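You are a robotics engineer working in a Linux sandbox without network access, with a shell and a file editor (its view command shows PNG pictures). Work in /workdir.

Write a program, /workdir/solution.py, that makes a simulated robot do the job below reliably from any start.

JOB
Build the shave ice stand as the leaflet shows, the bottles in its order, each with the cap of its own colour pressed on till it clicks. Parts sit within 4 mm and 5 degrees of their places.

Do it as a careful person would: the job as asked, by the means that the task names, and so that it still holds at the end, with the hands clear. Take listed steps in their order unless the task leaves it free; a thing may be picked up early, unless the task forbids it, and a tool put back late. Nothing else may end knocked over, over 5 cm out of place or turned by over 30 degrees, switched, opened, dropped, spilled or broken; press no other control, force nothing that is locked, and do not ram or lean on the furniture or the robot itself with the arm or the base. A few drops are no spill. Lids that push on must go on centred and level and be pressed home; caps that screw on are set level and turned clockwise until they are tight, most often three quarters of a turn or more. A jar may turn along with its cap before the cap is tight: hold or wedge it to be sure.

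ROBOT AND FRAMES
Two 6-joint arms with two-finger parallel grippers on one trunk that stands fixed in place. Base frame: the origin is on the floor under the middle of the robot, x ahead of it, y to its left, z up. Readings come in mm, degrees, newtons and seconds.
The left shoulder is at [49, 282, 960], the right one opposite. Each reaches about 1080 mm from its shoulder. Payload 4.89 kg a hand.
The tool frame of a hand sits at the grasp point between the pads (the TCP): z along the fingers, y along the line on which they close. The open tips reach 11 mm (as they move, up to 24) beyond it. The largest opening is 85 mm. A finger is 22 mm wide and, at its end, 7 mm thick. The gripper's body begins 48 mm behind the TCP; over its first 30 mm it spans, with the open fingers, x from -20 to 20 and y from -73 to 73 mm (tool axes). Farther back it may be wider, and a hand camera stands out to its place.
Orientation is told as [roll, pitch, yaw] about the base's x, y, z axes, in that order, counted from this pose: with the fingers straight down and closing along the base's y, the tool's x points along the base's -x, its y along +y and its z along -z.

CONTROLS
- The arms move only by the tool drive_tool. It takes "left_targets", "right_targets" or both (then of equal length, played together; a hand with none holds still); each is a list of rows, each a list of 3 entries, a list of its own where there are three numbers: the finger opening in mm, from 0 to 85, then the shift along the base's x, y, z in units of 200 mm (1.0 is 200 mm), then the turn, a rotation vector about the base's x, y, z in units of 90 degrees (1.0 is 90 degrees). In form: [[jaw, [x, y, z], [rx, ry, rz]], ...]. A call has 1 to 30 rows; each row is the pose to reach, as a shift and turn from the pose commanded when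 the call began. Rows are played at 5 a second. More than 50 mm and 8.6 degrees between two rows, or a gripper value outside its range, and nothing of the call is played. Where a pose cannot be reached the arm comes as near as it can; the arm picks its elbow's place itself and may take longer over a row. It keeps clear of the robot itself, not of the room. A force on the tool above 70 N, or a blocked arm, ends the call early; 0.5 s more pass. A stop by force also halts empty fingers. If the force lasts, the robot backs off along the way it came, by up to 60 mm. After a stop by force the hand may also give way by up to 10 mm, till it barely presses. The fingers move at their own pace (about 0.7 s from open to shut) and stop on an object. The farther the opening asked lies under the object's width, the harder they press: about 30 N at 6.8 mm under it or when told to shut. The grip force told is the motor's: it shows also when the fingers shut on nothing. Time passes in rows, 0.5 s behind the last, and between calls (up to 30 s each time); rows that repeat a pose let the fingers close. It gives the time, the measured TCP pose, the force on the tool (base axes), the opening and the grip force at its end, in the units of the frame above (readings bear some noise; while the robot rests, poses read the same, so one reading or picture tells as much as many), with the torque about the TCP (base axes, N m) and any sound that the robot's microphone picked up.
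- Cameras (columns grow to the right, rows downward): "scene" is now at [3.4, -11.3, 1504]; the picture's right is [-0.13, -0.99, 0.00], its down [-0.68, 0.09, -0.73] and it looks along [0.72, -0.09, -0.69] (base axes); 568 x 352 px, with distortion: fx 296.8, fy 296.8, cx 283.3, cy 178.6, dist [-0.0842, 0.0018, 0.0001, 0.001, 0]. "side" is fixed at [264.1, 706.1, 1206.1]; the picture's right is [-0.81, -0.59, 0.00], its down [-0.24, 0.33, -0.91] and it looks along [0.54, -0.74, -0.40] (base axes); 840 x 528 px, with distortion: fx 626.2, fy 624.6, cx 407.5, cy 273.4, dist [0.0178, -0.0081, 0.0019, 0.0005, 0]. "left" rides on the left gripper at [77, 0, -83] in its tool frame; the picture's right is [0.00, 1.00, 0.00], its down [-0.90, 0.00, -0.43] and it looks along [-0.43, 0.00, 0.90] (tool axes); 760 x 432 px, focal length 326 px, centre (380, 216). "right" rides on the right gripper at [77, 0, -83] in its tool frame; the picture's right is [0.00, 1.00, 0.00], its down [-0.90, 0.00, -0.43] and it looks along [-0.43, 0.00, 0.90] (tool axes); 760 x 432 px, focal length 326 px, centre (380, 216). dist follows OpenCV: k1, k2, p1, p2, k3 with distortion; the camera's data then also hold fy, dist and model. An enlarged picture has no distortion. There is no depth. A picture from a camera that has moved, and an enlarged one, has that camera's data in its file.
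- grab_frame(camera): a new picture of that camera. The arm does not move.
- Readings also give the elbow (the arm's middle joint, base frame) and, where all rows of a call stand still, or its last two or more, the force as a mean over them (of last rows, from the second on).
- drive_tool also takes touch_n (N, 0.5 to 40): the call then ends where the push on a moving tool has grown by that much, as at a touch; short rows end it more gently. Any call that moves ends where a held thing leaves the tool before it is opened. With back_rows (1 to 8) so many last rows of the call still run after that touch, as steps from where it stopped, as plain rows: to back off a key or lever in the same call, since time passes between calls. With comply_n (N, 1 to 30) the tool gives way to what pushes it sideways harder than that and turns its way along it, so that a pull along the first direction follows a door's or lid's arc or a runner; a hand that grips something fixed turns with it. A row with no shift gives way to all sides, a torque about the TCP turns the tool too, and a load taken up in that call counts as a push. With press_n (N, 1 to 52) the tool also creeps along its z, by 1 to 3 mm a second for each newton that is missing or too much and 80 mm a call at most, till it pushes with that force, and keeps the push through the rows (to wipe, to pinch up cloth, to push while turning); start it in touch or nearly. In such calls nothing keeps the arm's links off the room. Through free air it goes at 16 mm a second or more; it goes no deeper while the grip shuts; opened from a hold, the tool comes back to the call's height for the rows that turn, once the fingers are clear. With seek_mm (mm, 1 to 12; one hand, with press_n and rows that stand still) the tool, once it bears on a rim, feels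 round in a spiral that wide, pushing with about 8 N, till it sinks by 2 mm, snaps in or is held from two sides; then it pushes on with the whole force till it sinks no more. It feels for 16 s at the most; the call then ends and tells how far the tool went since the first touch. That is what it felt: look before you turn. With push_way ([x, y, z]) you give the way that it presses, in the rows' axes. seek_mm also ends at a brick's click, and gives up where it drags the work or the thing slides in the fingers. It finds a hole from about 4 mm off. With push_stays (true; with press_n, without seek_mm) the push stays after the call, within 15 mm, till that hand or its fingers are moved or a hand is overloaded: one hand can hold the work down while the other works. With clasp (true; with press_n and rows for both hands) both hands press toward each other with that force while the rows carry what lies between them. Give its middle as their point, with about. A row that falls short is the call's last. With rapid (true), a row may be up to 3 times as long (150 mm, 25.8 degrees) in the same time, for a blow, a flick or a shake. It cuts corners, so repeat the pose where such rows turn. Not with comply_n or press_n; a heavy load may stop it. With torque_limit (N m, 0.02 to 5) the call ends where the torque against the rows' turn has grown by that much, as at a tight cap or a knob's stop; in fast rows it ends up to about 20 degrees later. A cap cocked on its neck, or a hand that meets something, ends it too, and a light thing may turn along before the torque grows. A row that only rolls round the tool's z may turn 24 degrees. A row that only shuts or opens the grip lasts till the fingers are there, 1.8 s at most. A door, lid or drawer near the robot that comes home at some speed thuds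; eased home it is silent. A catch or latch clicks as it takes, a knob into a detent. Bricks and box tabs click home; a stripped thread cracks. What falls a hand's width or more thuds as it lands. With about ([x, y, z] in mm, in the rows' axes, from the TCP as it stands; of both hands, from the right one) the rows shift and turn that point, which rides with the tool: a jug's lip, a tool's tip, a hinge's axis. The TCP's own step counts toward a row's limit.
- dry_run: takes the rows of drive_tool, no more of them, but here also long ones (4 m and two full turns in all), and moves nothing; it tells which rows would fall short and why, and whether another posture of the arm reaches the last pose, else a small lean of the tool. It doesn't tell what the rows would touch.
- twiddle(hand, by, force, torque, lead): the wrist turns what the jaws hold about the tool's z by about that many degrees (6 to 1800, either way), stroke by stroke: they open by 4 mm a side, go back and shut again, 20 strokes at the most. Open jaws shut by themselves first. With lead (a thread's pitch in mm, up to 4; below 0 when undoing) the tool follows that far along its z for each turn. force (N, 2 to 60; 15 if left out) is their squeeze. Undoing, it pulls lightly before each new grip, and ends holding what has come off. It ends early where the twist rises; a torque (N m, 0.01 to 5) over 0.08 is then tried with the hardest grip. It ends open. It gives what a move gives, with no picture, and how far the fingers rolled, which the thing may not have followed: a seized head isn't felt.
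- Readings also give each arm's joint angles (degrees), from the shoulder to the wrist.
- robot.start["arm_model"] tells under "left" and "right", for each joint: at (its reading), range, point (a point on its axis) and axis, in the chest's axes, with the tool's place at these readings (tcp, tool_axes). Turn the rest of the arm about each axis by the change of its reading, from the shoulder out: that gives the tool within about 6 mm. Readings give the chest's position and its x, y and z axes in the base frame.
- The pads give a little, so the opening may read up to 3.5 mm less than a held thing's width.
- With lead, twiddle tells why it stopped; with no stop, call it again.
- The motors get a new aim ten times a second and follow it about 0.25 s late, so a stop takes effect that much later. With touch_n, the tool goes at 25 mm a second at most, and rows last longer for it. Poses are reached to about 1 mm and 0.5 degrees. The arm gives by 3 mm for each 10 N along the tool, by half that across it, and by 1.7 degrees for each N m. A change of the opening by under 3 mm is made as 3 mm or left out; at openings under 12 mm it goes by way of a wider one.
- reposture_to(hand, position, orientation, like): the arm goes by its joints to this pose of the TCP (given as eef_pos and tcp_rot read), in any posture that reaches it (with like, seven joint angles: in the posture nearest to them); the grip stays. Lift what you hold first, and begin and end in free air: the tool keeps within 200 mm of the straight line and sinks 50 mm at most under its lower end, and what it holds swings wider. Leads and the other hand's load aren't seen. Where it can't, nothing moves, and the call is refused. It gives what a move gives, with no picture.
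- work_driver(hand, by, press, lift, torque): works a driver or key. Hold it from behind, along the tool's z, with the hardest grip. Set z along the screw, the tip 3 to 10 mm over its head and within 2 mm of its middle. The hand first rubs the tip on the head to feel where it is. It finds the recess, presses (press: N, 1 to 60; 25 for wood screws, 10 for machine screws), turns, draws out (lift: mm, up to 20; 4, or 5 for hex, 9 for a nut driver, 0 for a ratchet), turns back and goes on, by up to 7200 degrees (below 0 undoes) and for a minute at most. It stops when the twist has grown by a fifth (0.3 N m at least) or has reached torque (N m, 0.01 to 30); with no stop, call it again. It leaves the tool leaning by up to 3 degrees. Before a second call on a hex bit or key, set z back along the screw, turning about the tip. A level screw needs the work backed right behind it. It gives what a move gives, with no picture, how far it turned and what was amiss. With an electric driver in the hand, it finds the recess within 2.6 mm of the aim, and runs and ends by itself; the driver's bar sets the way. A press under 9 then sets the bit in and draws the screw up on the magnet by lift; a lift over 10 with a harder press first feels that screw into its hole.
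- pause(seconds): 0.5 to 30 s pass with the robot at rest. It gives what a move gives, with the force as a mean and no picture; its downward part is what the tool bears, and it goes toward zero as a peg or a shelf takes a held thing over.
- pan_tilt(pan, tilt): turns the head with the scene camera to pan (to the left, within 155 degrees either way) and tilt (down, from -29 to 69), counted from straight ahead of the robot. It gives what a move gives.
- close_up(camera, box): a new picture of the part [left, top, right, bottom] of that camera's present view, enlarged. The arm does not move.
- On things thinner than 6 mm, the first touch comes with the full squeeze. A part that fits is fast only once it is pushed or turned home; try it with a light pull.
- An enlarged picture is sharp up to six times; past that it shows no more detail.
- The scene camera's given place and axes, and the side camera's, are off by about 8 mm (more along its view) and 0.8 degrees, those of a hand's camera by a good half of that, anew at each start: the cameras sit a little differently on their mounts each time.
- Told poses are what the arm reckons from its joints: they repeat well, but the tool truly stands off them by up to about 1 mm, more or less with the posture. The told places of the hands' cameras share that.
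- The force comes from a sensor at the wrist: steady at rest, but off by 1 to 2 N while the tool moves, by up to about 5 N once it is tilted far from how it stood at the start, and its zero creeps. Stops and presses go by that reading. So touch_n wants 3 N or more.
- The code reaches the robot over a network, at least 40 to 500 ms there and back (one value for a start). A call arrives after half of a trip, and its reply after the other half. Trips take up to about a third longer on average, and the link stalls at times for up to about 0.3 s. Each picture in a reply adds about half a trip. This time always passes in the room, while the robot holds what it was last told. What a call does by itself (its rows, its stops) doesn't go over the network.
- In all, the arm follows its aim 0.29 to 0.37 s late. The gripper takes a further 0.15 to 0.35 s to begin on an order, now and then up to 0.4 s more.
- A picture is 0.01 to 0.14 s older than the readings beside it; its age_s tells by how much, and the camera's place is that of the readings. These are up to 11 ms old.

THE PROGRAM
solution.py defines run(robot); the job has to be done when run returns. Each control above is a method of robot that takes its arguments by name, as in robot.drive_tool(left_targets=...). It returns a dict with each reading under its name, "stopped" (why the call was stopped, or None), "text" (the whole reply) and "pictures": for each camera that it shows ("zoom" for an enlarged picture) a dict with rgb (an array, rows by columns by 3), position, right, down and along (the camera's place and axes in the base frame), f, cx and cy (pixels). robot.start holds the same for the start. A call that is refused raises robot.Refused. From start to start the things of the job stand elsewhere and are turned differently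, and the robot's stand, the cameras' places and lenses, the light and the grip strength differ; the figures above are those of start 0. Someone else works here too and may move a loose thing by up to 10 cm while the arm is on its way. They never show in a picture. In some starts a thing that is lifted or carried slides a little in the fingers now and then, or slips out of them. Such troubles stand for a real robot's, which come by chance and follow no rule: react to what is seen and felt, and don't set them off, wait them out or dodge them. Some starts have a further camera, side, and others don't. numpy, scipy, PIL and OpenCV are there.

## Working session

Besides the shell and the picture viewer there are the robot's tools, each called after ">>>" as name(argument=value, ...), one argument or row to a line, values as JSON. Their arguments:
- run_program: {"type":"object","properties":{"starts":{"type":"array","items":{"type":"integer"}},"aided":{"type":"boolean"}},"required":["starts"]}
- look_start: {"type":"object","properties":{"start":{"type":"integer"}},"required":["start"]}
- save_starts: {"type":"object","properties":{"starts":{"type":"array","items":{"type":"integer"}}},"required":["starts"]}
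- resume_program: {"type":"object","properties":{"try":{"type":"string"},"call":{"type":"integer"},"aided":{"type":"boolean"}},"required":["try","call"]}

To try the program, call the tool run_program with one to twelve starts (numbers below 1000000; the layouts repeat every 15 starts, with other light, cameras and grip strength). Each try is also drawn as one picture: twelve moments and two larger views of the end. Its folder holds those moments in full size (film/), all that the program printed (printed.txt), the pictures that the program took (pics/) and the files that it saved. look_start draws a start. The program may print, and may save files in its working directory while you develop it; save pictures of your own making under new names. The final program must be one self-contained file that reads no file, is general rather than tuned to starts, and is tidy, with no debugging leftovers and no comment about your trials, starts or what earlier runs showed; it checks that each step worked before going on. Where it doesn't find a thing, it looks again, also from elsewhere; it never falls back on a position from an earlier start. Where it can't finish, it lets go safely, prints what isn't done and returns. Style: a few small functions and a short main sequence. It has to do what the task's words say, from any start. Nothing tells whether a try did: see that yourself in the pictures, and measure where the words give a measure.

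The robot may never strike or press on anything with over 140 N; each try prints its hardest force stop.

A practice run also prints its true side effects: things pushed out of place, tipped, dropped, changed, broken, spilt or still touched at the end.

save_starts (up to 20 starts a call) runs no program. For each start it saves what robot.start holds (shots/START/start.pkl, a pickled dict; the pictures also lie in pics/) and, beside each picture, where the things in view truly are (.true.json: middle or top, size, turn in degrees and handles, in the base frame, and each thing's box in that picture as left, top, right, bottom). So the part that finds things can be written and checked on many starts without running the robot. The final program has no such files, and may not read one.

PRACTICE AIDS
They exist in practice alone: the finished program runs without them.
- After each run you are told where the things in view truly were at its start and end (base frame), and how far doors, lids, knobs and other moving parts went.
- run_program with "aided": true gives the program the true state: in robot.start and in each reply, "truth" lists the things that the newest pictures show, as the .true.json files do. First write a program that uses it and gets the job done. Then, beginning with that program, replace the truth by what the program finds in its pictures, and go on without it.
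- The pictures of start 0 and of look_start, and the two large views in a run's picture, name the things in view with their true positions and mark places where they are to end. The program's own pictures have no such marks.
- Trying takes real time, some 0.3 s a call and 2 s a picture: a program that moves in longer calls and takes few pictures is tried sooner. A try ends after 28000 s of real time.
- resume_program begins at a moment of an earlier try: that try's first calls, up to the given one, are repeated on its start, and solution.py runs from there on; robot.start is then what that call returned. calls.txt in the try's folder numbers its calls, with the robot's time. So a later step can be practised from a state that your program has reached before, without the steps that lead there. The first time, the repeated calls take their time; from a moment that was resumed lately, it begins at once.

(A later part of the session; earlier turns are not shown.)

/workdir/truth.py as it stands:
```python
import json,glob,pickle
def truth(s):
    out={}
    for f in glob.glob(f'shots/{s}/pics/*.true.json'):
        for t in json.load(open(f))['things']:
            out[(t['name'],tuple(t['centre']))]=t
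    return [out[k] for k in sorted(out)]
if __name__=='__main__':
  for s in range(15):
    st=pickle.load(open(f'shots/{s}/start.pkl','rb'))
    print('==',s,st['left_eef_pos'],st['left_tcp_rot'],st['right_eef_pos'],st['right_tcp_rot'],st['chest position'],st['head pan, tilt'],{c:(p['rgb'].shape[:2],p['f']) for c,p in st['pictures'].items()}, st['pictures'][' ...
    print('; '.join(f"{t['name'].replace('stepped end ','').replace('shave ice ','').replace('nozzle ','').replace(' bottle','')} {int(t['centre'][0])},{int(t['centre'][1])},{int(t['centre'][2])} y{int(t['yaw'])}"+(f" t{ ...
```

```bash
cd /workdir && cat src/e_plan.py src/f_robot.py
```

```text
# ---------------------------------------------------------------- grips

PLAY = 12.0     # the fingers open this much wider than the part
HOVER = 95.0    # they start and end their straight way this far from it
LOOSE = 6.0     # from this cost on, a grip lets the part turn and is good only for bringing it nearer
ENTRY = {BLOCK: 7.5, BOTTLE_RAIL: 14.6, CUP_RAIL: 14.6, BOTTLE: 54, CAP: CAP_DEPTH, CUP: 29, SIGN: 10}


def slanted_cap_pinch(angle):
    """A level pinch of a lying cap that is not square to it."""
    axis = CAP.rests[0][:3, :3].T @ turn(Z, angle)[:3, 0]
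    return (0, 0, 9), axis, 30, LOOSE + abs(angle) / 20, (7, 3)


PINCHES = {  # a point between the pads, the closing axis, the width, the cost, how far the tips pass the point
    BLOCK: [((0, 17, 32), X, 18, 0, (14, 7)), ((0, 35, 35), Y, 66, 1.5, (9, 4))],
    BOTTLE_RAIL: [((x, 0, 5), Y, 54, abs(x) / 30, (3, 0.5, -2)) for x in (-60, -30, 0, 30, 60)],
    CUP_RAIL: [((x, 0, 5), Y, 54, abs(x) / 30, (3, 0.5, -2)) for x in (-60, -30, 0, 30, 60)],
    BOTTLE: [((0, 0, 73), X, 38, 0, (11,)), ((0, 0, 105), X, 19, 0.8, (6,))],
    CAP: [((0, 0, 9), X, 26, 0, (7, 4))] + [slanted_cap_pinch(angle) for angle in (-40, -20, 20, 40)],
    CUP: [((0, 0, 57), X, 57.5, 0, (13, 8))],
    SIGN: [((0, 0, z), X, 11.8, 0, (9,)) for z in (105, 124)] + [((x, 0, 171), Y, 7.4, abs(x) / 30, (12,)) for x in (-30, 0, 30)]}


@dataclass(eq=False)
class Grip:
    pose: np.ndarray    # the tool in the part's frame
    width: float
    cost: float

    @property
    def opening(self):
        return min(self.width + PLAY, 85)


@lru_cache(maxsize=None)
def grips(kind):
    """All ways to hold a kind of part in which the open hand is clear of it."""
    found = []
    for point, axis, width, cost, depths in PINCHES[kind]:
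        down = unit(np.cross(axis, np.cross(axis, Z)))
        for angle, side, depth in itertools.product(range(0, 190 if kind.spins > 2 and cost < LOOSE else 360, 10), (1, -1), depths):
            y, z = side * axis, turn(axis, angle)[:3, :3] @ down
            grip = Grip(frame(np.cross(y, z), y, z, point + z * (depth - fingertips(width))), width, cost + (depths[0] - depth) / 10)
            balls = hand_balls(round(grip.opening))
            if np.all(kind.distance(moved(grip.pose, balls[:, :3])) > balls[:, 3] + 1):
                found.append(grip)
    return found


def spins(kind):
    return turn(Z, np.arange(kind.spins) * 360 / kind.spins)


def nearest_spin(kind, goal, pose):
    """The goal, turned about its upright as the part's symmetry allows, so that it is nearest to the pose."""
    relative, period = goal[:3, :3].T @ pose[:3, :3], 360 / kind.spins if kind.spins <= 2 else 0.01
    angle = np.degrees(np.arctan2(relative[1, 0] - relative[0, 1], relative[0, 0] + relative[1, 1]))
    return goal @ turn(Z, period * round(angle / period))


# ---------------------------------------------------------------- keeping clear

def gaps(centres, radii, obstacles, most=30.0):
    """The least gap of each set of balls to the table and the obstacles."""
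    gap = np.minimum(centres[..., 2] - TABLE - radii + 1, most)
    radii = np.broadcast_to(radii, gap.shape)
    for part in obstacles:
        box = moved(part.pose, part.kind.corners)
        near = centres[..., 2] - radii < box[:, 2].max() + most
        near[near] = (abs(centres[near] - (box.max(0) + box.min(0)) / 2) - radii[near, None] < np.ptp(box, axis=0) / 2 + most).all(1)
        gap[near] = np.minimum(gap[near], part.kind.distance(moved(inv(part.pose), centres[near])) - radii[near])
    return gap.min(-1)


def clearance(hand, joints, jaw, obstacles, held=None):
    """The least gap in each posture, with a margin that grows with the size of a link; -1 if out of reach."""
    result, reached = np.full(len(joints), -1.0), np.isfinite(joints[:, 0])
    if reached.any():
        load = np.zeros((0, 4)) if held is None else level(moved(held.pose, held.kind.cloud), 0)
        centres, radii = robot_balls(hand, joints[reached], jaw, load)
        lens = moved(forward(hand, joints[reached])[0], np.array([[82, 0, -95]]))
        own = (norm(centres[:, :27] - lens, axis=-1) - radii[:27] - 25).min(1)
        result[reached] = np.where(own > 0, gaps(centres, radii * 1.12, obstacles), -1)
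    return result


def line(start, end, count):
    offset, rotation = difference(start, end)
    return np.array([stepped(start, offset * share, rotation * share) for share in np.linspace(0, 1, count + 1)[1:]])


def way_in(hand, tool, jaw, obstacles):
    """The offset from which the open hand comes straight to this pose, or None."""
    for way in unit(np.array([Z - tool[:3, 2], Z, -tool[:3, 2]])):
        if clearance(hand, inverse(hand, line(tool, shift(way * HOVER) @ tool, 10)), jaw, obstacles).min() > 1.5:
            return way * HOVER
    return None


def route(hand, start, end, jaw, obstacles, held=None, margin=20.0):
    """Postures between which the arm can swing clear of everything, from one tool pose to another."""
    rises = [shift(Z * rise - unit(pose[:3, 3] - shoulder(hand)) * (1, 1, 0) * back) @ pose
             for pose in (start, end) for rise, back in ((35, 0), (80, 0), (140, 0), (60, 70), (140, 90), (220, 120))]
    ends = np.array([inverse(hand, pose, slack=6) for pose in (start, end)])
    high = [np.r_[posture[0], 15, 85, 115, 90, roll] for posture in ends for roll in ends[:, 5]]
    nodes = np.vstack([ends, inverse(hand, np.array(rises)), high])
    room = clearance(hand, nodes, jaw, obstacles, held)
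    lengths = np.nan_to_num(norm((nodes[:, None] - nodes) * [1.5, 1.5, 1, 0.5, 0.5, 0.2], axis=-1) + 4)
    lengths[2:][room[2:] < 3] = 0
    checked = set()
    while True:
        before = dijkstra(lengths, indices=0, return_predecessors=True)[1]
        if before[1] < 0 or np.isnan(ends).any():
            return route(hand, start, end, jaw, obstacles, held, margin / 2) if margin > 6 else None
        path = [1]
        while path[0]:
            path.insert(0, before[path[0]])
        for a, b in zip(path, path[1:]):
            if (a, b) not in checked:
                checked.add((a, b))
                shares = np.linspace(0, 1, int(lengths[a, b] / 1.5) + 4)
                needed = np.minimum(margin, np.minimum(room[a] + shares * 40, room[b] + (1 - shares) * 40) - 1)
                if np.any(clearance(hand, nodes[a] + np.outer(shares, nodes[b] - nodes[a]), jaw, obstacles, held) < needed):
                    lengths[a, b] = 0
                    break
        else:
            return nodes[path]


# ---------------------------------------------------------------- choosing a move

@dataclass(eq=False)
class Station:
    """A pose of a part, with the best tool pose and its cost for each hand and each grip."""
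    pose: np.ndarray
    tools: np.ndarray
    costs: np.ndarray
    is_seat: bool = False


def station(kind, pose, obstacles, is_seat=False):
    choices = grips(kind)
    loose = np.array([grip.cost >= LOOSE for grip in choices])
    tools = pose @ spins(kind)[:, None] @ np.array([grip.pose for grip in choices])
    tools[:, loose] = nearest_spin(kind, pose, heading_of(pose) @ kind.rests[0]) @ np.array([grip.pose for grip in choices])[loose]
    allowed = (tools[..., 2, 2] < 0.05) & (~loose | (np.arange(kind.spins) == 0)[:, None] & (abs(pose[2, 2]) < 0.9))
    openings, costs = np.array([grip.opening for grip in choices]), np.full((2,) + allowed.shape, np.inf)
    for h, hand in enumerate(SIDE):
        joints = inverse(hand, tools)
        reached = allowed & np.isfinite(joints[..., 0] + inverse(hand, shift(Z * (25 + is_seat * ENTRY[kind])) @ tools)[..., 0])
        for opening in set(openings):
            some = reached & (openings == opening)
            sunk = shift(Z * (fingertips(opening - PLAY) - fingertips(opening)))
            gap, bend = clearance(hand, inverse(hand, tools[some] @ sunk), opening, obstacles), joints[some][:, 2]
            strain = (angle_between(tools[some][:, :3, 2], -Z) / 55) ** 2 + 3 * tools[some][:, 2, 1] ** 2 + (18 / bend) ** 2
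            costs[h][some] = np.where(gap > 1.8, strain + 2 / np.maximum(gap, 1) + (joints[some][:, 5] / 190) ** 4, np.inf)
    best = costs.argmin(1)
    return Station(pose, tools[best, np.arange(len(choices))], costs.min(1), is_seat)


def heading_of(pose):
    """The turn about the vertical that gives a lying part its direction."""
    return turn(Z, np.degrees(np.arctan2(pose[0, 2], -pose[1, 2])))


@dataclass(eq=False)
class Move:
    """One pick and place: the tool poses at both ends and the offsets from which the open hand comes to them."""
    hand: str
    grip: Grip
    pick: np.ndarray
    place: np.ndarray
    approach: np.ndarray
    retreat: np.ndarray
    is_seat: bool
    cost: float

    @property
    def goal(self):
        return self.place @ inv(self.grip.pose)


def best_move(kind, start, end, obstacles, hands=tuple(SIDE)):
    """The cheapest move between two stations for which all the ways are free, or None."""
    choices = grips(kind)
    costs = start.costs + end.costs + [grip.cost for grip in choices]
    for h, g in np.transpose(np.unravel_index(np.argsort(costs, axis=None)[:12], costs.shape)):
        hand, grip, pick, place = list(SIDE)[h], choices[g], start.tools[h, g], end.tools[h, g]
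        if not np.isfinite(costs[h, g]) or hand not in hands:
            continue
        ways = [way_in(hand, tool, grip.opening, obstacles + [Part(kind, pose=at.pose)]) for tool, at in ((pick, start), (place, end))]
        lifted = [shift(Z * rise) @ tool for tool, rise in ((pick, 25), (place, 15 + end.is_seat * ENTRY[kind]))]
        if all(way is not None for way in ways) and route(hand, *lifted, grip.width, obstacles, Part(kind, pose=inv(grip.pose))) is not None:
            return Move(hand, grip, pick, place, *ways, end.is_seat, costs[h, g])
    return None


def free_spots(kind, ground, obstacles, shun=None):
    """The roomiest place on either side of the known ground, within easy reach; none near the one to shun."""
    grid = np.array([(x, y, TABLE + 8) for x in range(500, 1000, 15) for y in range(-700, 700, 15)], float)
    grid = grid[[cv2.pointPolygonTest(ground, tuple(point[:2]), True) > 0 for point in grid]]
    room = np.min([part.kind.distance(moved(inv(part.pose), grid)) for part in obstacles], axis=0)
    room -= norm(kind.corners[:, :2], axis=1).max()
    merit = np.minimum(room, 80) - abs(grid[:, 0] - 720) / 6 - 1000 * (room < 12)
    if shun is not None:
        merit -= np.maximum(300 - norm(grid - shun, axis=1), 0)
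    picks = [np.argmax(merit - abs(grid[:, 1] - y) / 5) for y in (-350, 0, 300)]
    return [grid[k] * (1, 1, 0) + Z * TABLE for k in sorted(set(picks)) if room[k] >= 12]


def stopovers(kind, ground, obstacles, shun=None):
    """Stations on the table where a part can be put down to be taken anew."""
    for spot, rest in itertools.product(free_spots(kind, ground, obstacles, shun), kind.rests):
        for angle in range(0, 360 // (kind.spins if rest[2, 2] > 0.99 else 1), 30):
            yield station(kind, shift(spot) @ turn(Z, angle) @ rest, obstacles)


def next_move(part, ground, obstacles):
    """The move to the part's seat; where no grip suits both ends, to the best stopover. None if it is hemmed in."""
    here = station(part.kind, part.pose, obstacles)
    if not np.isfinite(here.costs).any():
        return None
    seat = station(part.kind, part.host.pose @ part.seat, obstacles, is_seat=True)
    direct = best_move(part.kind, here, seat, obstacles)
    if direct:
        return direct
    own = np.array([grip.cost for grip in grips(part.kind)])
    leg = lambda a, b: np.min(a.costs + b.costs + own)
    ranked = sorted(stopovers(part.kind, ground, obstacles),
                    key=lambda stop: leg(here, stop) + min(leg(stop, seat), 20 + 1 / (1 + np.isfinite(stop.costs).mean())))
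    for stop in ranked[:6]:
        move = best_move(part.kind, here, stop, obstacles)
        if move:
            move.cost += 2 + min(leg(stop, seat), 20)
            return move
    return None


# ---------------------------------------------------------------- driving an arm

def tool_pose(hand, place, heading=0, tilt=0, spin=0):
    """A pose given for the left hand, mirrored if it is for the right."""
    side = SIDE[hand]
    return shift(np.multiply(place, (1, side, 1))) @ turn(Z, side * heading) @ turn(Y, -tilt) @ turn(Z, side * spin) @ FINGERS_DOWN


class Arm:
    def __init__(self, robot, hand):
        self.robot, self.hand, self.reading = robot, hand, robot.start
        self.jaw, self.camera, self.clicked = 85.0, Camera(), False
        self.held = None    # the part in the hand, with its pose in the tool frame

    def read(self, name):
        return self.reading[f"{self.hand}_{name}"]

    @property
    def pose(self):
        rotation = Rotation.from_euler("xyz", self.read("tcp_rot"), degrees=True)
        return shift(self.read("eef_pos")) @ turn(rotation.as_rotvec(degrees=True)) @ FINGERS_DOWN

    def look(self):
        data = self.robot.grab_frame(camera=self.hand)["pictures"][self.hand]
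        keep(data, self)  #DEV
        return Picture(data, self.camera, self.pose, self.read("width"))

    def play(self, poses, **options):
        """Drives through the poses. Returns why the robot stopped, if it did."""
        start = self.pose
        for rows in np.array_split(poses, len(poses) // 21 + 1):
            targets = [[float(self.jaw), (offset / 200).tolist(), (rotation / 90).tolist()]
                       for offset, rotation in (difference(start, pose) for pose in rows)]
            self.reading, start = self.robot.drive_tool(**{f"{self.hand}_targets": targets}, **options), rows[-1]
            trace(self, options)  #DEV
            self.clicked |= "click" in str(self.reading.get("sound", "")).lower()
            if self.reading["stopped"]:
                return self.reading["stopped"]
        return None

    def glide(self, *targets, step=25.0, **options):
        """Goes straight to each target in turn."""
        poses = [self.pose]
        for target in targets:
            offset, rotation = difference(poses[-1], target)
            poses += list(line(poses[-1], target, int(max(norm(offset) / step, norm(rotation) / 5)) + 1))
        return self.play(poses[1:] + poses[-1:], **options)

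    def swing(self, postures):
        """Follows a route of postures, starting and ending gently."""
        joints = np.vstack([np.linspace(a, b, 80) for a, b in zip(postures, postures[1:])])
        poses = forward(self.hand, joints)[0]
        turns = Rotation.from_matrix(poses[1:, :3, :3] @ poses[:-1, :3, :3].transpose(0, 2, 1)).magnitude()
        effort = np.r_[0, np.cumsum(np.maximum(norm(np.diff(poses[:, :3, 3], axis=0), axis=1) / 40, np.degrees(turns) / 7.5))]
        count = int(effort[-1] * (1.2 if self.held else 1)) + 4
        speeds = np.minimum(np.minimum(np.arange(1, count + 1), np.arange(count, 0, -1)), 3)
        marks = np.r_[np.cumsum(speeds) / speeds.sum(), 1] * effort[-1]
        return self.play(forward(self.hand, np.transpose([np.interp(marks, effort, column) for column in joints.T]))[0])

    def set_jaw(self, opening):
        self.jaw = float(np.clip(opening, 0, 85))
        self.play([self.pose])
```

```bash
cd /workdir && cat src/g_job.py src/y_dev.py build.sh lib.py
```

```text
# ---------------------------------------------------------------- knowing what is where

PARKED = ((400, 560, 1100),)
LOOKOUTS = [((620, 330, 1110), 0, 10), ((760, 420, 1060), 0, 0, -70), ((840, 330, 1040), 0, 8),
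            ((760, 60, 1040), -25, 20), ((760, -20, 1020), -25, 5, 95)]
NUDGED = doubt((1.5, 1.5, 0.5), (0.1, 0.1, 0.4))


class Job:
    def __init__(self, robot):
        self.arms = {hand: Arm(robot, hand) for hand in SIDE}
        self.base, self.leaflet, self.sign = Part(BASE, "teal"), Part(LEAFLET, "printed"), Part(SIGN, "brown")
        self.bottle_rail, self.cup_rail = Part(BOTTLE_RAIL, "tan"), Part(CUP_RAIL, "brown")
        self.bottles, self.caps = ([Part(kind, colour) for colour in FLAVOURS] for kind in (BOTTLE, CAP))
        self.cups, self.blocks = [Part(CUP, "pink") for _ in range(3)], [Part(BLOCK, "white") for _ in range(2)]
        self.things = [self.base, self.bottle_rail, self.cup_rail, self.leaflet, self.sign,
                       *self.bottles, *self.cups, *self.blocks, *self.caps]
        self.steps = [self.blocks, [self.cup_rail], [self.bottle_rail], self.bottles, self.caps, self.cups, [self.sign]]
        self.ground = None    # the outline of the table as far as things have been seen on it

    def known(self, but=None):
        return [thing for thing in self.things if thing.pose is not None and thing is not but]


def travel(job, arm, target):
    """Takes the hand, and what it holds, to a pose by a free way. The other arm gets out of the way first."""
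    for other in job.arms.values():
        rest = tool_pose(other.hand, *PARKED)
        if other is not arm and norm(other.pose[:3, 3] - rest[:3, 3]) > 20:
            swing_to(job, other, rest)
    swing_to(job, arm, target)


def swing_to(job, arm, target):
    postures = route(arm.hand, arm.pose, target, max(arm.jaw, arm.read("width")), job.known(), arm.held)
    if postures is None:
        raise Setback("no free way")
    stopped = arm.swing(postures)
    if stopped or norm(arm.pose[:3, 3] - target[:3, 3]) > 8:
        raise Setback(f"stopped on the way: {stopped}")


def tour(job, hand, lookouts):
    arm, pictures = job.arms[hand], []
    arm.jaw = 85
    for lookout in lookouts:
        travel(job, arm, tool_pose(hand, *lookout))
        pictures.append(arm.look())
    return pictures


def calibrate(job, pictures):
    """Finds the base and the rails, and from them how the cameras sit on the hands."""
    marks = [job.base, job.bottle_rail, job.cup_rail]
    for reaches in ((16, 12, 8, 5, 3), (4, 2.5, 1.5, 1, 1)):
        found = [mark for mark in marks if find(mark, pictures, [], mark.kind.rests)]
        fit({**dict.fromkeys(found, ON_A_SURFACE), **{arm.camera: ON_A_MOUNT for arm in job.arms.values()}}, pictures, found, reaches)


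def read_order(job, pictures):
    """The bottles' colours from left to right, as the leaflet's view from above shows them."""
    dots, votes = moved(job.leaflet.pose, LEAFLET_DOTS[:, None] + 3 * level(oval(1, 1, count=8), 0)[:, (0, 2, 1)]), np.zeros((5, 5))
    for picture in pictures:
        for k, dot in enumerate(dots):
            pixels = np.int32(picture.project(dot[picture.shows(dot, job.known())]) + 0.5)
            votes[k] += [picture.tint(colour)[pixels[:, 1], pixels[:, 0]].sum() for colour in FLAVOURS]
    note("votes", votes.round().astype(int).tolist())  #DEV
    return linear_sum_assignment(-votes)[1]


def assign_seats(job, order):
    across = lambda part: moved(inv(job.base.pose), part.middle)[0]
    seats = [(job.cup_rail, job.base, (0, SOCKET_Y - PEG_Y, PLATE_TOP + LOW_STEP)),
             (job.bottle_rail, job.base, (0, SOCKET_Y + PEG_Y, PLATE_TOP + HIGH_STEP)), (job.sign, job.base, (0, SIGN_Y, PLATE_TOP))]
    seats += [(block, job.base, (x, SOCKET_Y, PLATE_TOP)) for block, x in zip(sorted(job.blocks, key=across), (-SOCKET_X, SOCKET_X))]
    seats += [(job.bottles[k], job.bottle_rail, ((place - 2) * BOTTLE_PITCH, 0, -HIGH_STEP)) for place, k in enumerate(order)]
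    seats += [(cap, bottle, Z * (NECK_TOP - CAP_DEPTH)) for cap, bottle in zip(job.caps, job.bottles)]
    seats += [(cup, job.cup_rail, ((place - 1) * CUP_PITCH, 0, -LOW_STEP)) for place, cup in enumerate(sorted(job.cups, key=across))]
    for part, host, offset in seats:
        part.host, part.seat = host, shift(offset)


def survey(job):
    pictures = tour(job, "left", LOOKOUTS) + tour(job, "right", LOOKOUTS)
    calibrate(job, pictures)
    for thing in job.things[3:]:
        sure = find(thing, pictures, job.known(), thing.kind.rests)
        note(thing, round(sure, 2), None if thing.pose is None else thing.middle.round())  #DEV
    job.ground = cv2.convexHull(np.float32([thing.middle[:2] for thing in job.known()]))
    assign_seats(job, read_order(job, pictures))


def hunt(job, part):
    """Looks for a part from one lookout after another."""
    part.pose, pictures = None, []
    for hand in SIDE:
        pictures += tour(job, hand, LOOKOUTS)
        for floor in (TABLE, TABLE + PLATE_TOP):
            if find(part, pictures, job.known(part), part.kind.rests + part.kind.falls, floor) > SURE:
                return
    part.pose = None
    raise Setback(f"{part} not found")


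# ---------------------------------------------------------------- picking and placing

def pick_up(job, part, move):
    arm, planned = job.arms[move.hand], part.pose
    arm.jaw = move.grip.opening
    travel(job, arm, shift(move.approach) @ move.pick)
    pictures = [arm.look()]
    fit({part: ON_A_SURFACE}, pictures, job.known(), (5, 3, 1.5, 1))
    sure = belief(part, pictures, job.known())
    note("at pick", round(sure, 2), np.r_[difference(planned, part.pose)].round(1))  #DEV
    show(pictures[0], job.known())  #DEV
    if sure < SURE:
        part.pose = None
        if find(part, pictures, job.known(), part.kind.rests) < SURE:
            part.pose = None
        raise Setback("it is not where it was")
    tool = part.pose @ inv(planned) @ move.pick
    if arm.glide(shift(move.approach) @ tool, tool, step=8, touch_n=6) and norm(arm.pose[:3, 3] - tool[:3, 3]) > 2.5:
        arm.glide(shift(move.approach) @ arm.pose)
        raise Setback("touched something on the way down")
    arm.set_jaw(move.grip.width - (4 if part.kind is CUP else 8))
    if abs(arm.read("width") + 1.5 - move.grip.width) > 5:
        let_go(arm, move.grip.opening, move.approach)
        raise Setback("the grip missed")
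    arm.held, part.pose = Part(part.kind, part.colour, inv(move.grip.pose)), None
    arm.glide(shift(28 * Z) @ arm.pose, step=10)


def let_go(arm, opening, retreat):
    arm.held = None
    arm.set_jaw(opening)
    arm.glide(shift(retreat * 0.1) @ arm.pose, shift(retreat) @ arm.pose, step=15)


def measure_in_hand(job, arm, host):
    """Sees how the part now lies in the fingers, and where its host is, in one picture."""
    pictures, tool = [arm.look()], arm.pose
    carried = Part(arm.held.kind, arm.held.colour, tool @ arm.held.pose)
    doubts = {carried: doubt((2, 0.5, 2), (1, 4, 1), tool), **({host: NUDGED} if host else {})}
    was = host.pose if host else np.eye(4)  #DEV
    fit(doubts, pictures, job.known() + [carried], (6, 4, 2, 1, 0.7))
    sure = belief(carried, pictures, job.known())
    note("in hand", round(sure, 2), np.r_[difference(arm.held.pose, inv(tool) @ carried.pose)].round(1), "host", np.r_[difference(was, host.pose if host else was)].round(1))  #DEV
    show(pictures[0], job.known() + [carried])  #DEV
    arm.held.pose = inv(tool) @ carried.pose
    return sure


def put_down(job, part, move):
    arm, kind = job.arms[move.hand], part.kind
    entry = ENTRY[kind] * move.is_seat
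    travel(job, arm, shift(Z * (entry + 15)) @ move.place)
    measure_in_hand(job, arm, part.host if move.is_seat else None)
    goal = nearest_spin(kind, part.host.pose @ part.seat, arm.pose @ arm.held.pose) if move.is_seat else move.goal
    tool = goal @ inv(arm.held.pose)
    arm.glide(shift(Z * (entry + 14)) @ tool, shift(Z * (entry + 4)) @ tool)
    arm.glide(shift(Z * max(entry - 10, 0)) @ tool, step=2, touch_n=5) or arm.glide(shift(-2 * Z) @ tool, step=4, touch_n=5)
    note("left over", (arm.pose[:3, 3] - tool[:3, 3]).round(1))  #DEV
    if kind is CAP and move.is_seat:
        arm.play([arm.pose] * 8, press_n=30, push_way=[0, 0, -1])
        note("pressed", (arm.pose[:3, 3] - tool[:3, 3]).round(1), arm.reading["text"][-200:])  #DEV
    let_go(arm, move.grip.opening, move.retreat)
    part.pose = goal
    pictures = [arm.look()]
    fit({part: doubt((2, 2, 1.5), (2, 2, 2)) if move.is_seat else ON_A_SURFACE}, pictures, job.known(), (5, 3, 1.5, 1))
    note("after", round(belief(part, pictures, job.known()), 2), (part.middle - moved(goal, kind.middle)).round(1), difference(goal, part.pose)[1].round(1))  #DEV
    show(pictures[0], job.known())  #DEV
    part.done = move.is_seat


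def install(job, part):
    for _ in range(5):
        try:
            if part.pose is None:
                hunt(job, part)
            move = next_move(part, job.ground, job.known(part))
            if move is None:
                return
            note("==", part, move.hand, move.grip.width, "seat" if move.is_seat else "stop", angle_between(move.pick[:3, 2], -Z).round(), angle_between(move.place[:3, 2], -Z).round())  #DEV
            pick_up(job, part, move)
            put_down(job, part, move)
            if part.done:
                return
        except Setback as setback:
            print(f"{part}: {setback}")
            for arm in job.arms.values():
                if arm.held:
                    let_go(arm, 85, 50 * Z)


def run(robot):
    job = Job(robot)
    survey(job)
    for step in job.steps:
        for part in sorted(step, key=lambda part: part.middle[0]):
            install(job, part)
    print("not done:", [str(part) for step in job.steps for part in step if not part.done])


import pickle, time, os
LOG = open("notes.txt", "w", buffering=1)
COUNT = [0, 0]
np.set_printoptions(precision=1, suppress=True, linewidth=200)


def note(*words):
    print(*words, file=LOG)


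def trace(arm, options):
    COUNT[0] += 1
    r = arm.reading
    extra = {k: v for k, v in r.items() if not k.startswith(("left_", "right_", "chest", "head", "clock", "text", "pictures", "stopped", "arm_model", "truth"))}
    note(f"   {COUNT[0]} t={r['clock']:.0f} {arm.hand[0]} {arm.pose[:3, 3]} F{np.array(arm.read('contact_force'))} w{arm.read('width')}/{arm.jaw:.0f} g{arm.read('grasp_force'):.0f}", options or "", r["stopped"] or "", extra or "")


def keep(data, arm):
    COUNT[0] += 1
    COUNT[1] = COUNT[0]
    pickle.dump(dict(pic={k: v for k, v in data.items() if k != "rgb"}, hand=arm.hand, tool=arm.pose, width=arm.read("width"), mount=arm.camera.pose, gains=arm.camera.gains,
                     held=arm.held and (arm.held.kind.name, arm.held.colour, arm.held.pose)), open(f"look{COUNT[0]:03d}.pkl", "wb"))


def show(picture, parts):
    image = np.uint8(picture.rgb).copy()
    for part in parts:
        for q in picture.project(picture.outline(part, parts)[0]):
            cv2.circle(image, tuple(np.int32(q * 16)), 12, (255, 0, 255) if part.colour not in ("pink", "red") else (0, 255, 0), -1, cv2.LINE_AA, 4)
    cv2.imwrite(f"fit{COUNT[1]:03d}.jpg", image[..., ::-1])
    pickle.dump([(p.kind.name, p.colour, p.pose, p.done) for p in parts], open(f"world{COUNT[1]:03d}.pkl", "wb"))
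    note("   pic", COUNT[1])
#!/bin/bash
cd /workdir
if [ "$1" = final ]; then cat src/[a-x]_*.py | grep -v '#DEV' > solution.py; else cat src/[a-y]_*.py > solution.py; fi
python -m py_compile solution.py && wc -l solution.py
import glob,pickle,time,sys
for f in sorted(glob.glob('/workdir/src/[a-x]_*.py')): exec(compile(open(f).read(),f,'exec'))
from showlog import sheet
from truth import truth
np.set_printoptions(precision=2,suppress=True,linewidth=200)
def load(s):
    L=pickle.load(open(glob.glob(f'/workdir/runs/00[56]_start{s+15}/log.pkl')[0],'rb'))
    cams={h:Camera() for h in SIDE}
    return [Picture(l['pic'],cams[l['hand']],l['tool'],l['width']) for l in L],cams
def draw(pics,parts,out,cols=3,scale=.8,crop=None):
    ims=[]
    for p in pics:
        im=np.uint8(p.rgb);z=1
        if crop:
            c=p.project(crop[0]);w=crop[1]/p.grain(crop[0]);z=190/w
            im=cv2.warpAffine(im,np.c_[np.eye(2)*z,190-c*z],(380,380),flags=cv2.INTER_CUBIC)
        for part in parts:
            for q in p.project(p.outline(part,parts)[0]):
                if crop:q=(q-c)*z+190
                cv2.circle(im,tuple(np.int32(q*16)),12,(255,0,255) if part.colour not in('pink','red') else (0,255,0),-1,cv2.LINE_AA,4)
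        ims.append(im)
    sheet(ims,[str(k) for k in range(len(ims))],out,cols,scale)
def yaw(T): return np.degrees(np.arctan2(T[1,0],T[0,0]))
def six(T): return np.r_[difference(np.eye(4),T)]
def calibrated(s):
    pics,cams=load(s);P,C=pickle.load(open(f'/workdir/v/cal{s}.pkl','rb'))
    for c,T in zip(cams.values(),C):c.pose=T
    return pics,cams,[Part(k,c,T) for (k,c),T in zip(((BASE,'teal'),(BOTTLE_RAIL,'tan'),(CUP_RAIL,'brown')),P)]
KINDS={k.name:k for k in (BASE,BLOCK,BOTTLE_RAIL,CUP_RAIL,BOTTLE,CAP,CUP,SIGN,LEAFLET)}
def world(s): return [Part(KINDS[n],c,T) for n,c,T in pickle.load(open(f'/workdir/v/world{s}.pkl','rb'))]
```

```bash
cd /workdir && ls runs runs/007_start4 | head -80 && grep -v '^   ' runs/007_start4/notes.txt; cat runs/007_start4/printed.txt
```

```text
runs:
002_start0
003_start1
003_start10
003_start11
003_start12
003_start2
003_start3
003_start4
003_start5
003_start6
003_start7
003_start8
003_start9
004_start0
005_start15
005_start16
005_start17
006_start18
006_start19
006_start20
006_start21
006_start22
006_start23
006_start24
006_start25
006_start26
006_start27
006_start28
006_start29
007_start0
007_start4

runs/007_start4:
calls.txt
film
film.png
fit026.jpg
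fit032.jpg
fit037.jpg
fit039.jpg
fit044.jpg
fit049.jpg
fit051.jpg
fit057.jpg
fit062.jpg
fit064.jpg
fit069.jpg
fit075.jpg
fit079.jpg
fit085.jpg
fit091.jpg
fit093.jpg
fit098.jpg
fit104.jpg
fit106.jpg
fit112.jpg
fit118.jpg
fit120.jpg
fit126.jpg
fit132.jpg
fit134.jpg
fit140.jpg
fit146.jpg
fit148.jpg
fit154.jpg
fit161.jpg
fit164.jpg
fit166.jpg
fit168.jpg
fit174.jpg
fit180.jpg
fit182.jpg
fit188.jpg
fit194.jpg
fit199.jpg
fit205.jpg
fit212.jpg
fit217.jpg
fit219.jpg
printed leaflet 0.65 [1162.  -68.  836.]
brown sign 0.9 [ 957. -374.  833.]
red bottle 0.83 [820. 207. 795.]
orange bottle 0.79 [961. 381. 796.]
yellow bottle 0.8 [751. 337. 795.]
green bottle 0.75 [838. 276. 795.]
blue bottle 0.81 [923. 188. 795.]
pink cup 0.84 [ 880. -628.  769.]
pink cup 0.83 [1093. -470.  769.]
pink cup 0.75 [ 820. -434.  769.]
white end block 0.88 [ 822. -319.  769.]
white end block 0.85 [ 712. -560.  769.]
red cap 0.71 [771. 281. 750.]
orange cap 0.56 [690. 364. 750.]
yellow cap 0.69 [968. 269. 751.]
green cap 0.83 [830. 127. 750.]
blue cap 0.8 [877. 366. 751.]
votes [[50, 1, 0, 0, 0], [0, 60, 0, 0, 0], [0, 0, 57, 0, 0], [0, 0, 0, 51, 0], [0, 0, 0, 0, 41]]
== white end block right 18 seat 0.0 0.0
at pick 0.95 [-0.3  0.9  0.  -0.  -0.  -0.2]
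in hand 0.96 [-0.2  0.7  6.2 -0.1 -1.9 -0.1] host [-1.3 -0.1 -1.1  0.1  0.1  0.3]
left over [ 0.2 -0.1  3.4]
after 0.94 [ 0.2 -0.1  2.9] [-0.2 -0.5 -0.2]
== white end block right 18 seat 20.0 20.0
at pick 0.94 [-0.1  0.2 -0.1  0.   0.   0.1]
in hand 0.93 [-0.6  0.6  0.7 -0.1 -0.3 -0.2] host [-0.2 -0.   0.2 -0.  -0.1 -0.4]
left over [ 1.1 -0.2  4.1]
after 0.98 [ 1.3 -0.3  2.5] [-0.  -0.2  0. ]
== brown three-hole rail right 54 seat 0.0 0.0
at pick 0.95 [ 0.3  0.2  0.  -0.  -0.   0. ]
in hand 0.8 [-1.7  0.7 -0.2  0.1 -0.4 -0. ] host [-1.   0.2  0.8 -0.1  0.1 -0.2]
left over [0.1 0.2 8.3]
after 0.73 [ 0.6 -0.1  8.1] [-2.2 -0.6 -0.1]
== tan five-hole rail right 54 seat 10.0 10.0
at pick 0.95 [-0.4 -0.5 -0.   0.   0.   0. ]
in hand 0.98 [-0.7  0.4 -0.1  0.  -0.2  0. ] host [ 0.4 -0.3 -0.3 -0.   0.   0.1]
left over [0.1 0.  2.3]
after 0.97 [0.4 0.4 2.2] [ 0.2 -0.5  0.1]
== yellow bottle left 38 seat 30.0 30.0
at pick 0.87 [ 0.8 -0.6  0.2  0.  -0.   4.5]
in hand 0.74 [-0.6  0.8 -0.8 -0.5 -3.3  0.2] host [ 0.3 -0.5  0.6 -0.1  0.1  0. ]
left over [-0.2 -0.7  1.2]
after 0.59 [-0.3 -0.9  0.1] [-0.3 -0.2 -0.1]
== red bottle left 38 seat 10.0 10.0
at pick 0.93 [-0.  -0.1 -0.2  0.  -0.  -2.7]
in hand 0.9 [ 0.5 -0.2 -0.4  0.2  0.7 -0.2] host [ 0.9 -1.3 -0.1  0.  -0.   0. ]
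left over [ 0.3  0.3 -0.4]
after 0.92 [ 0.5  1.2 -1.4] [ 0.1 -0.1  0.1]
== green bottle left 19 seat 30.0 30.0
at pick 0.84 [ 1.  -0.5 -0.1  0.  -0.   3.3]
in hand 0.0 [10.5  0.8 -7.2  0.5 10.6 -0.4] host [-0.1  0.1 -0.   0.  -0.   0. ]
left over [ 0.1  0.2 -1.2]
after 0.0 [ 1.3 -0.1  1.9] [-1.4  0.8  0. ]
== blue bottle left 19 seat 40.0 40.0
at pick 0.87 [ 0.7 -0.9 -0.1  0.  -0.  -0.8]
in hand 0.89 [-0.   0.4  0.9 -0.1  1.4  0.1] host [-0.1  0.   0.2 -0.  -0.   0. ]
left over [ 0.1 -0.1 -0.4]
after 0.75 [ 0.7 -0.6 -1.4] [-0.2  0.1 -0.3]
== orange bottle left 38 seat 20.0 20.0
at pick 0.92 [-0.1 -0.4 -0.2  0.  -0.  -2.2]
in hand 0.92 [-0.3  0.8  0.6 -0.4  0.1  0.1] host [-0.  -0.3 -0.1  0.  -0.  -0. ]
left over [ 0.4 -0.1 -1.2]
after 0.89 [-0.2  0.8  0.5] [-0.4 -0.2  0.1]
== orange cap left 26 seat 44.0 70.0
at pick 0.86 [-0.2 -0.3 -0.  -0.  -0.  -0.8]
in hand 0.5 [-2.  -0.3  2.7 -0.1 -2.   0.5] host [ 0.8 -0.9 -0.6 -0.1  0.  -0. ]
left over [ 0.  -0.4  2.5]
pressed [-0.2 -0.5 -0.1]  allow a turn about the tool's z of: [170.0, -170.0]
chest position: [-0.9, -0.2, 959.8]
chest axes: [[1.0, 0.0, 0.0009], [0.0, 1.0, 0.0], [-0.0009, 0.0, 1.0]]
head pan, tilt: [-9.5, 45.4]
heard: snap
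after 0.75 [ 2.6 -1.7  0.5] [-0.7 -2.8  0.1]
== red cap left 26 seat 54.0 60.0
at pick 0.0 [-1.  -1.6 -0.   0.  -0.  -7.2]
== red cap left 26 seat 44.0 70.0
at pick 0.25 [-0.1 -0.2 -0.  -0.   0.  -2.3]
== red cap left 26 seat 44.0 70.0
at pick 0.8 [-0.  -0.2 -0.   0.  -0.  -0.5]
in hand 0.45 [-2.2 -0.2  2.2  0.3 -0.3 -0.9] host [-1.3  0.4  1.2 -0.   0.   0. ]
left over [ 0.4  0.  13.6]
pressed [-0.  -0.8 -1.9] oints allow a turn about the tool's z of: [160.0, -180.0]
chest position: [-0.7, -0.1, 960.0]
chest axes: [[1.0, 0.0, 0.0008], [0.0, 1.0, 0.0001], [-0.0008, -0.0001, 1.0]]
head pan, tilt: [-9.5, 45.4]
after 0.82 [ 0.6 -0.6  1.7] [-2.1 -1.9  0.1]
== green cap left 26 stop 6.0 6.0
at pick 0.86 [-0.   0.  -0.  -0.   0.   0.9]
in hand 0.85 [-0.3  0.5  1.6 -0.   1.4  0. ] host [0. 0. 0. 0. 0. 0.]
left over [ 0.1  0.1 -1.5]
after 0.79 [ 1.4  1.4 -0. ] [-0.   0.   7.2]
== green cap right 26 seat 54.0 59.0
at pick 0.9 [ 0.1 -0.  -0.   0.   0.  -0.3]
in hand 0.74 [-3.   0.4  3.2 -0.7  1.5  1.3] host [ 1.3  0.1  0.4 -0.  -0.   0. ]
left over [ 0.2  0.6 -1.6]
pressed [  0.5   1.  -45.6] 
right joints allow a turn about the tool's z of: [180.0, -170.0]
chest position: [-0.3, 0.0, 960.0]
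chest axes: [[1.0, 0.0, 0.0002], [0.0, 1.0, 0.0], [-0.0002, 0.0, 1.0]]
head pan, tilt: [-9.5, 45.4]
after 0.0 [ 0.2  2.9 -2.2] [-0.7 -0.4  0. ]
== blue cap left 26 seat 54.0 60.0
at pick 0.0 [ 3.4  3.9 -0.   0.   0.  -2. ]
== blue cap left 26 stop 14.0 4.0
at pick 0.87 [-0.   0.4 -0.   0.  -0.   0.7]
in hand 0.85 [-0.2  0.2  1.5 -0.2 -0.1  0.5] host [0. 0. 0. 0. 0. 0.]
left over [-0.2 -0.3 -1.9]
after 0.86 [-5.4 -1.2 -0. ] [ -0.   -0.  -10.9]
== blue cap right 26 seat 44.0 70.0
at pick 0.88 [-0.  -0.3 -0.   0.   0.  -0.7]
in hand 0.94 [-2.   0.5  2.   0.  -0.1  0.1] host [ 1.1  3.4  1.7 -0.1 -0.1  0. ]
left over [-0.3 -0.6 13. ]
pressed [-1.4 -0.4 -1.5] ow a turn about the tool's z of: [190.0, -150.0]
chest position: [-0.9, 0.1, 960.0]
chest axes: [[1.0, 0.0, 0.001], [0.0, 1.0, -0.0002], [-0.001, 0.0002, 1.0]]
head pan, tilt: [-9.5, 45.4]
heard: snap
after 0.88 [-2.3 -2.  -0.3] [ 2.1 -2.4 -0. ]
== yellow cap left 26 seat 54.0 60.0
at pick 0.8 [-0.8  0.2  0.   0.   0.   0.1]
in hand 0.56 [-0.1 -1.1 -0.7  0.8 -3.  -1.4] host [-0.1 -0.9 -0.5  0.  -0.  -0. ]
left over [0.4 0.2 1.6]
pressed [-0.4 -0.4 -2.3]  a turn about the tool's z of: [170.0, -170.0]
chest position: [-0.7, 0.0, 960.0]
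chest axes: [[1.0, 0.0, 0.0009], [0.0, 1.0, -0.0001], [-0.0009, 0.0001, 1.0]]
head pan, tilt: [-9.5, 45.4]
heard: snap
after 0.8 [3.2 0.4 0.3] [-0.7  0.2 -0.2]
== pink cup right 57.5 seat 10.0 9.0
at pick 0.74 [ 0.2 -0.  -0.  -0.  -0.  -4.5]
== pink cup right 57.5 seat 0.0 2.0
at pick 0.74 [-0.1  0.6  0.  -0.  -0.  -1.4]
in hand 0.79 [-0.5  0.2  1.1 -0.5  0.  -0.1] host [-1.2 -1.9  0.6  0.1 -0.  -0.3]
left over [-0.1  0.1 -2.2]
after 0.82 [ 1.2 -0.6 -5.7] [ 2.3 -0.6 -0.6]
== pink cup right 57.5 seat 40.0 39.0
at pick 0.76 [-0.8  0.4 -0.4 -0.   0.  -2.9]
in hand 0.81 [-1.  -0.3  1.1  0.3 -0.4 -0.3] host [-1.9 -3.5 -1.   0.1 -0.  -0.7]
left over [ 0.   0.2 -2.1]
after 0.78 [ 0.5  1.  -4.1] [ 1.6  1.2 -0.1]
== brown sign right 11.8 seat 50.0 50.0
at pick 0.88 [ 0.5 -0.1  0.6  0.   0.  -0.2]
in hand 0.18 [ 0.1  0.1 -1.2 -0.4  0.7 -0.8] host [0. 0. 0. 0. 0. 0.]
left over [-0.2 -0.6  8.8]
after 0.53 [ 0.8 -0.4  1. ] [ 0.2  1.3 -0.5]
red cap: it is not where it was
red cap: it is not where it was
blue cap: it is not where it was
pink cup: stopped on the way: stopped in row 7 (right hand): the held thing left the tool; the commanded pose is now the measured one
not done: ['pink cup']
```

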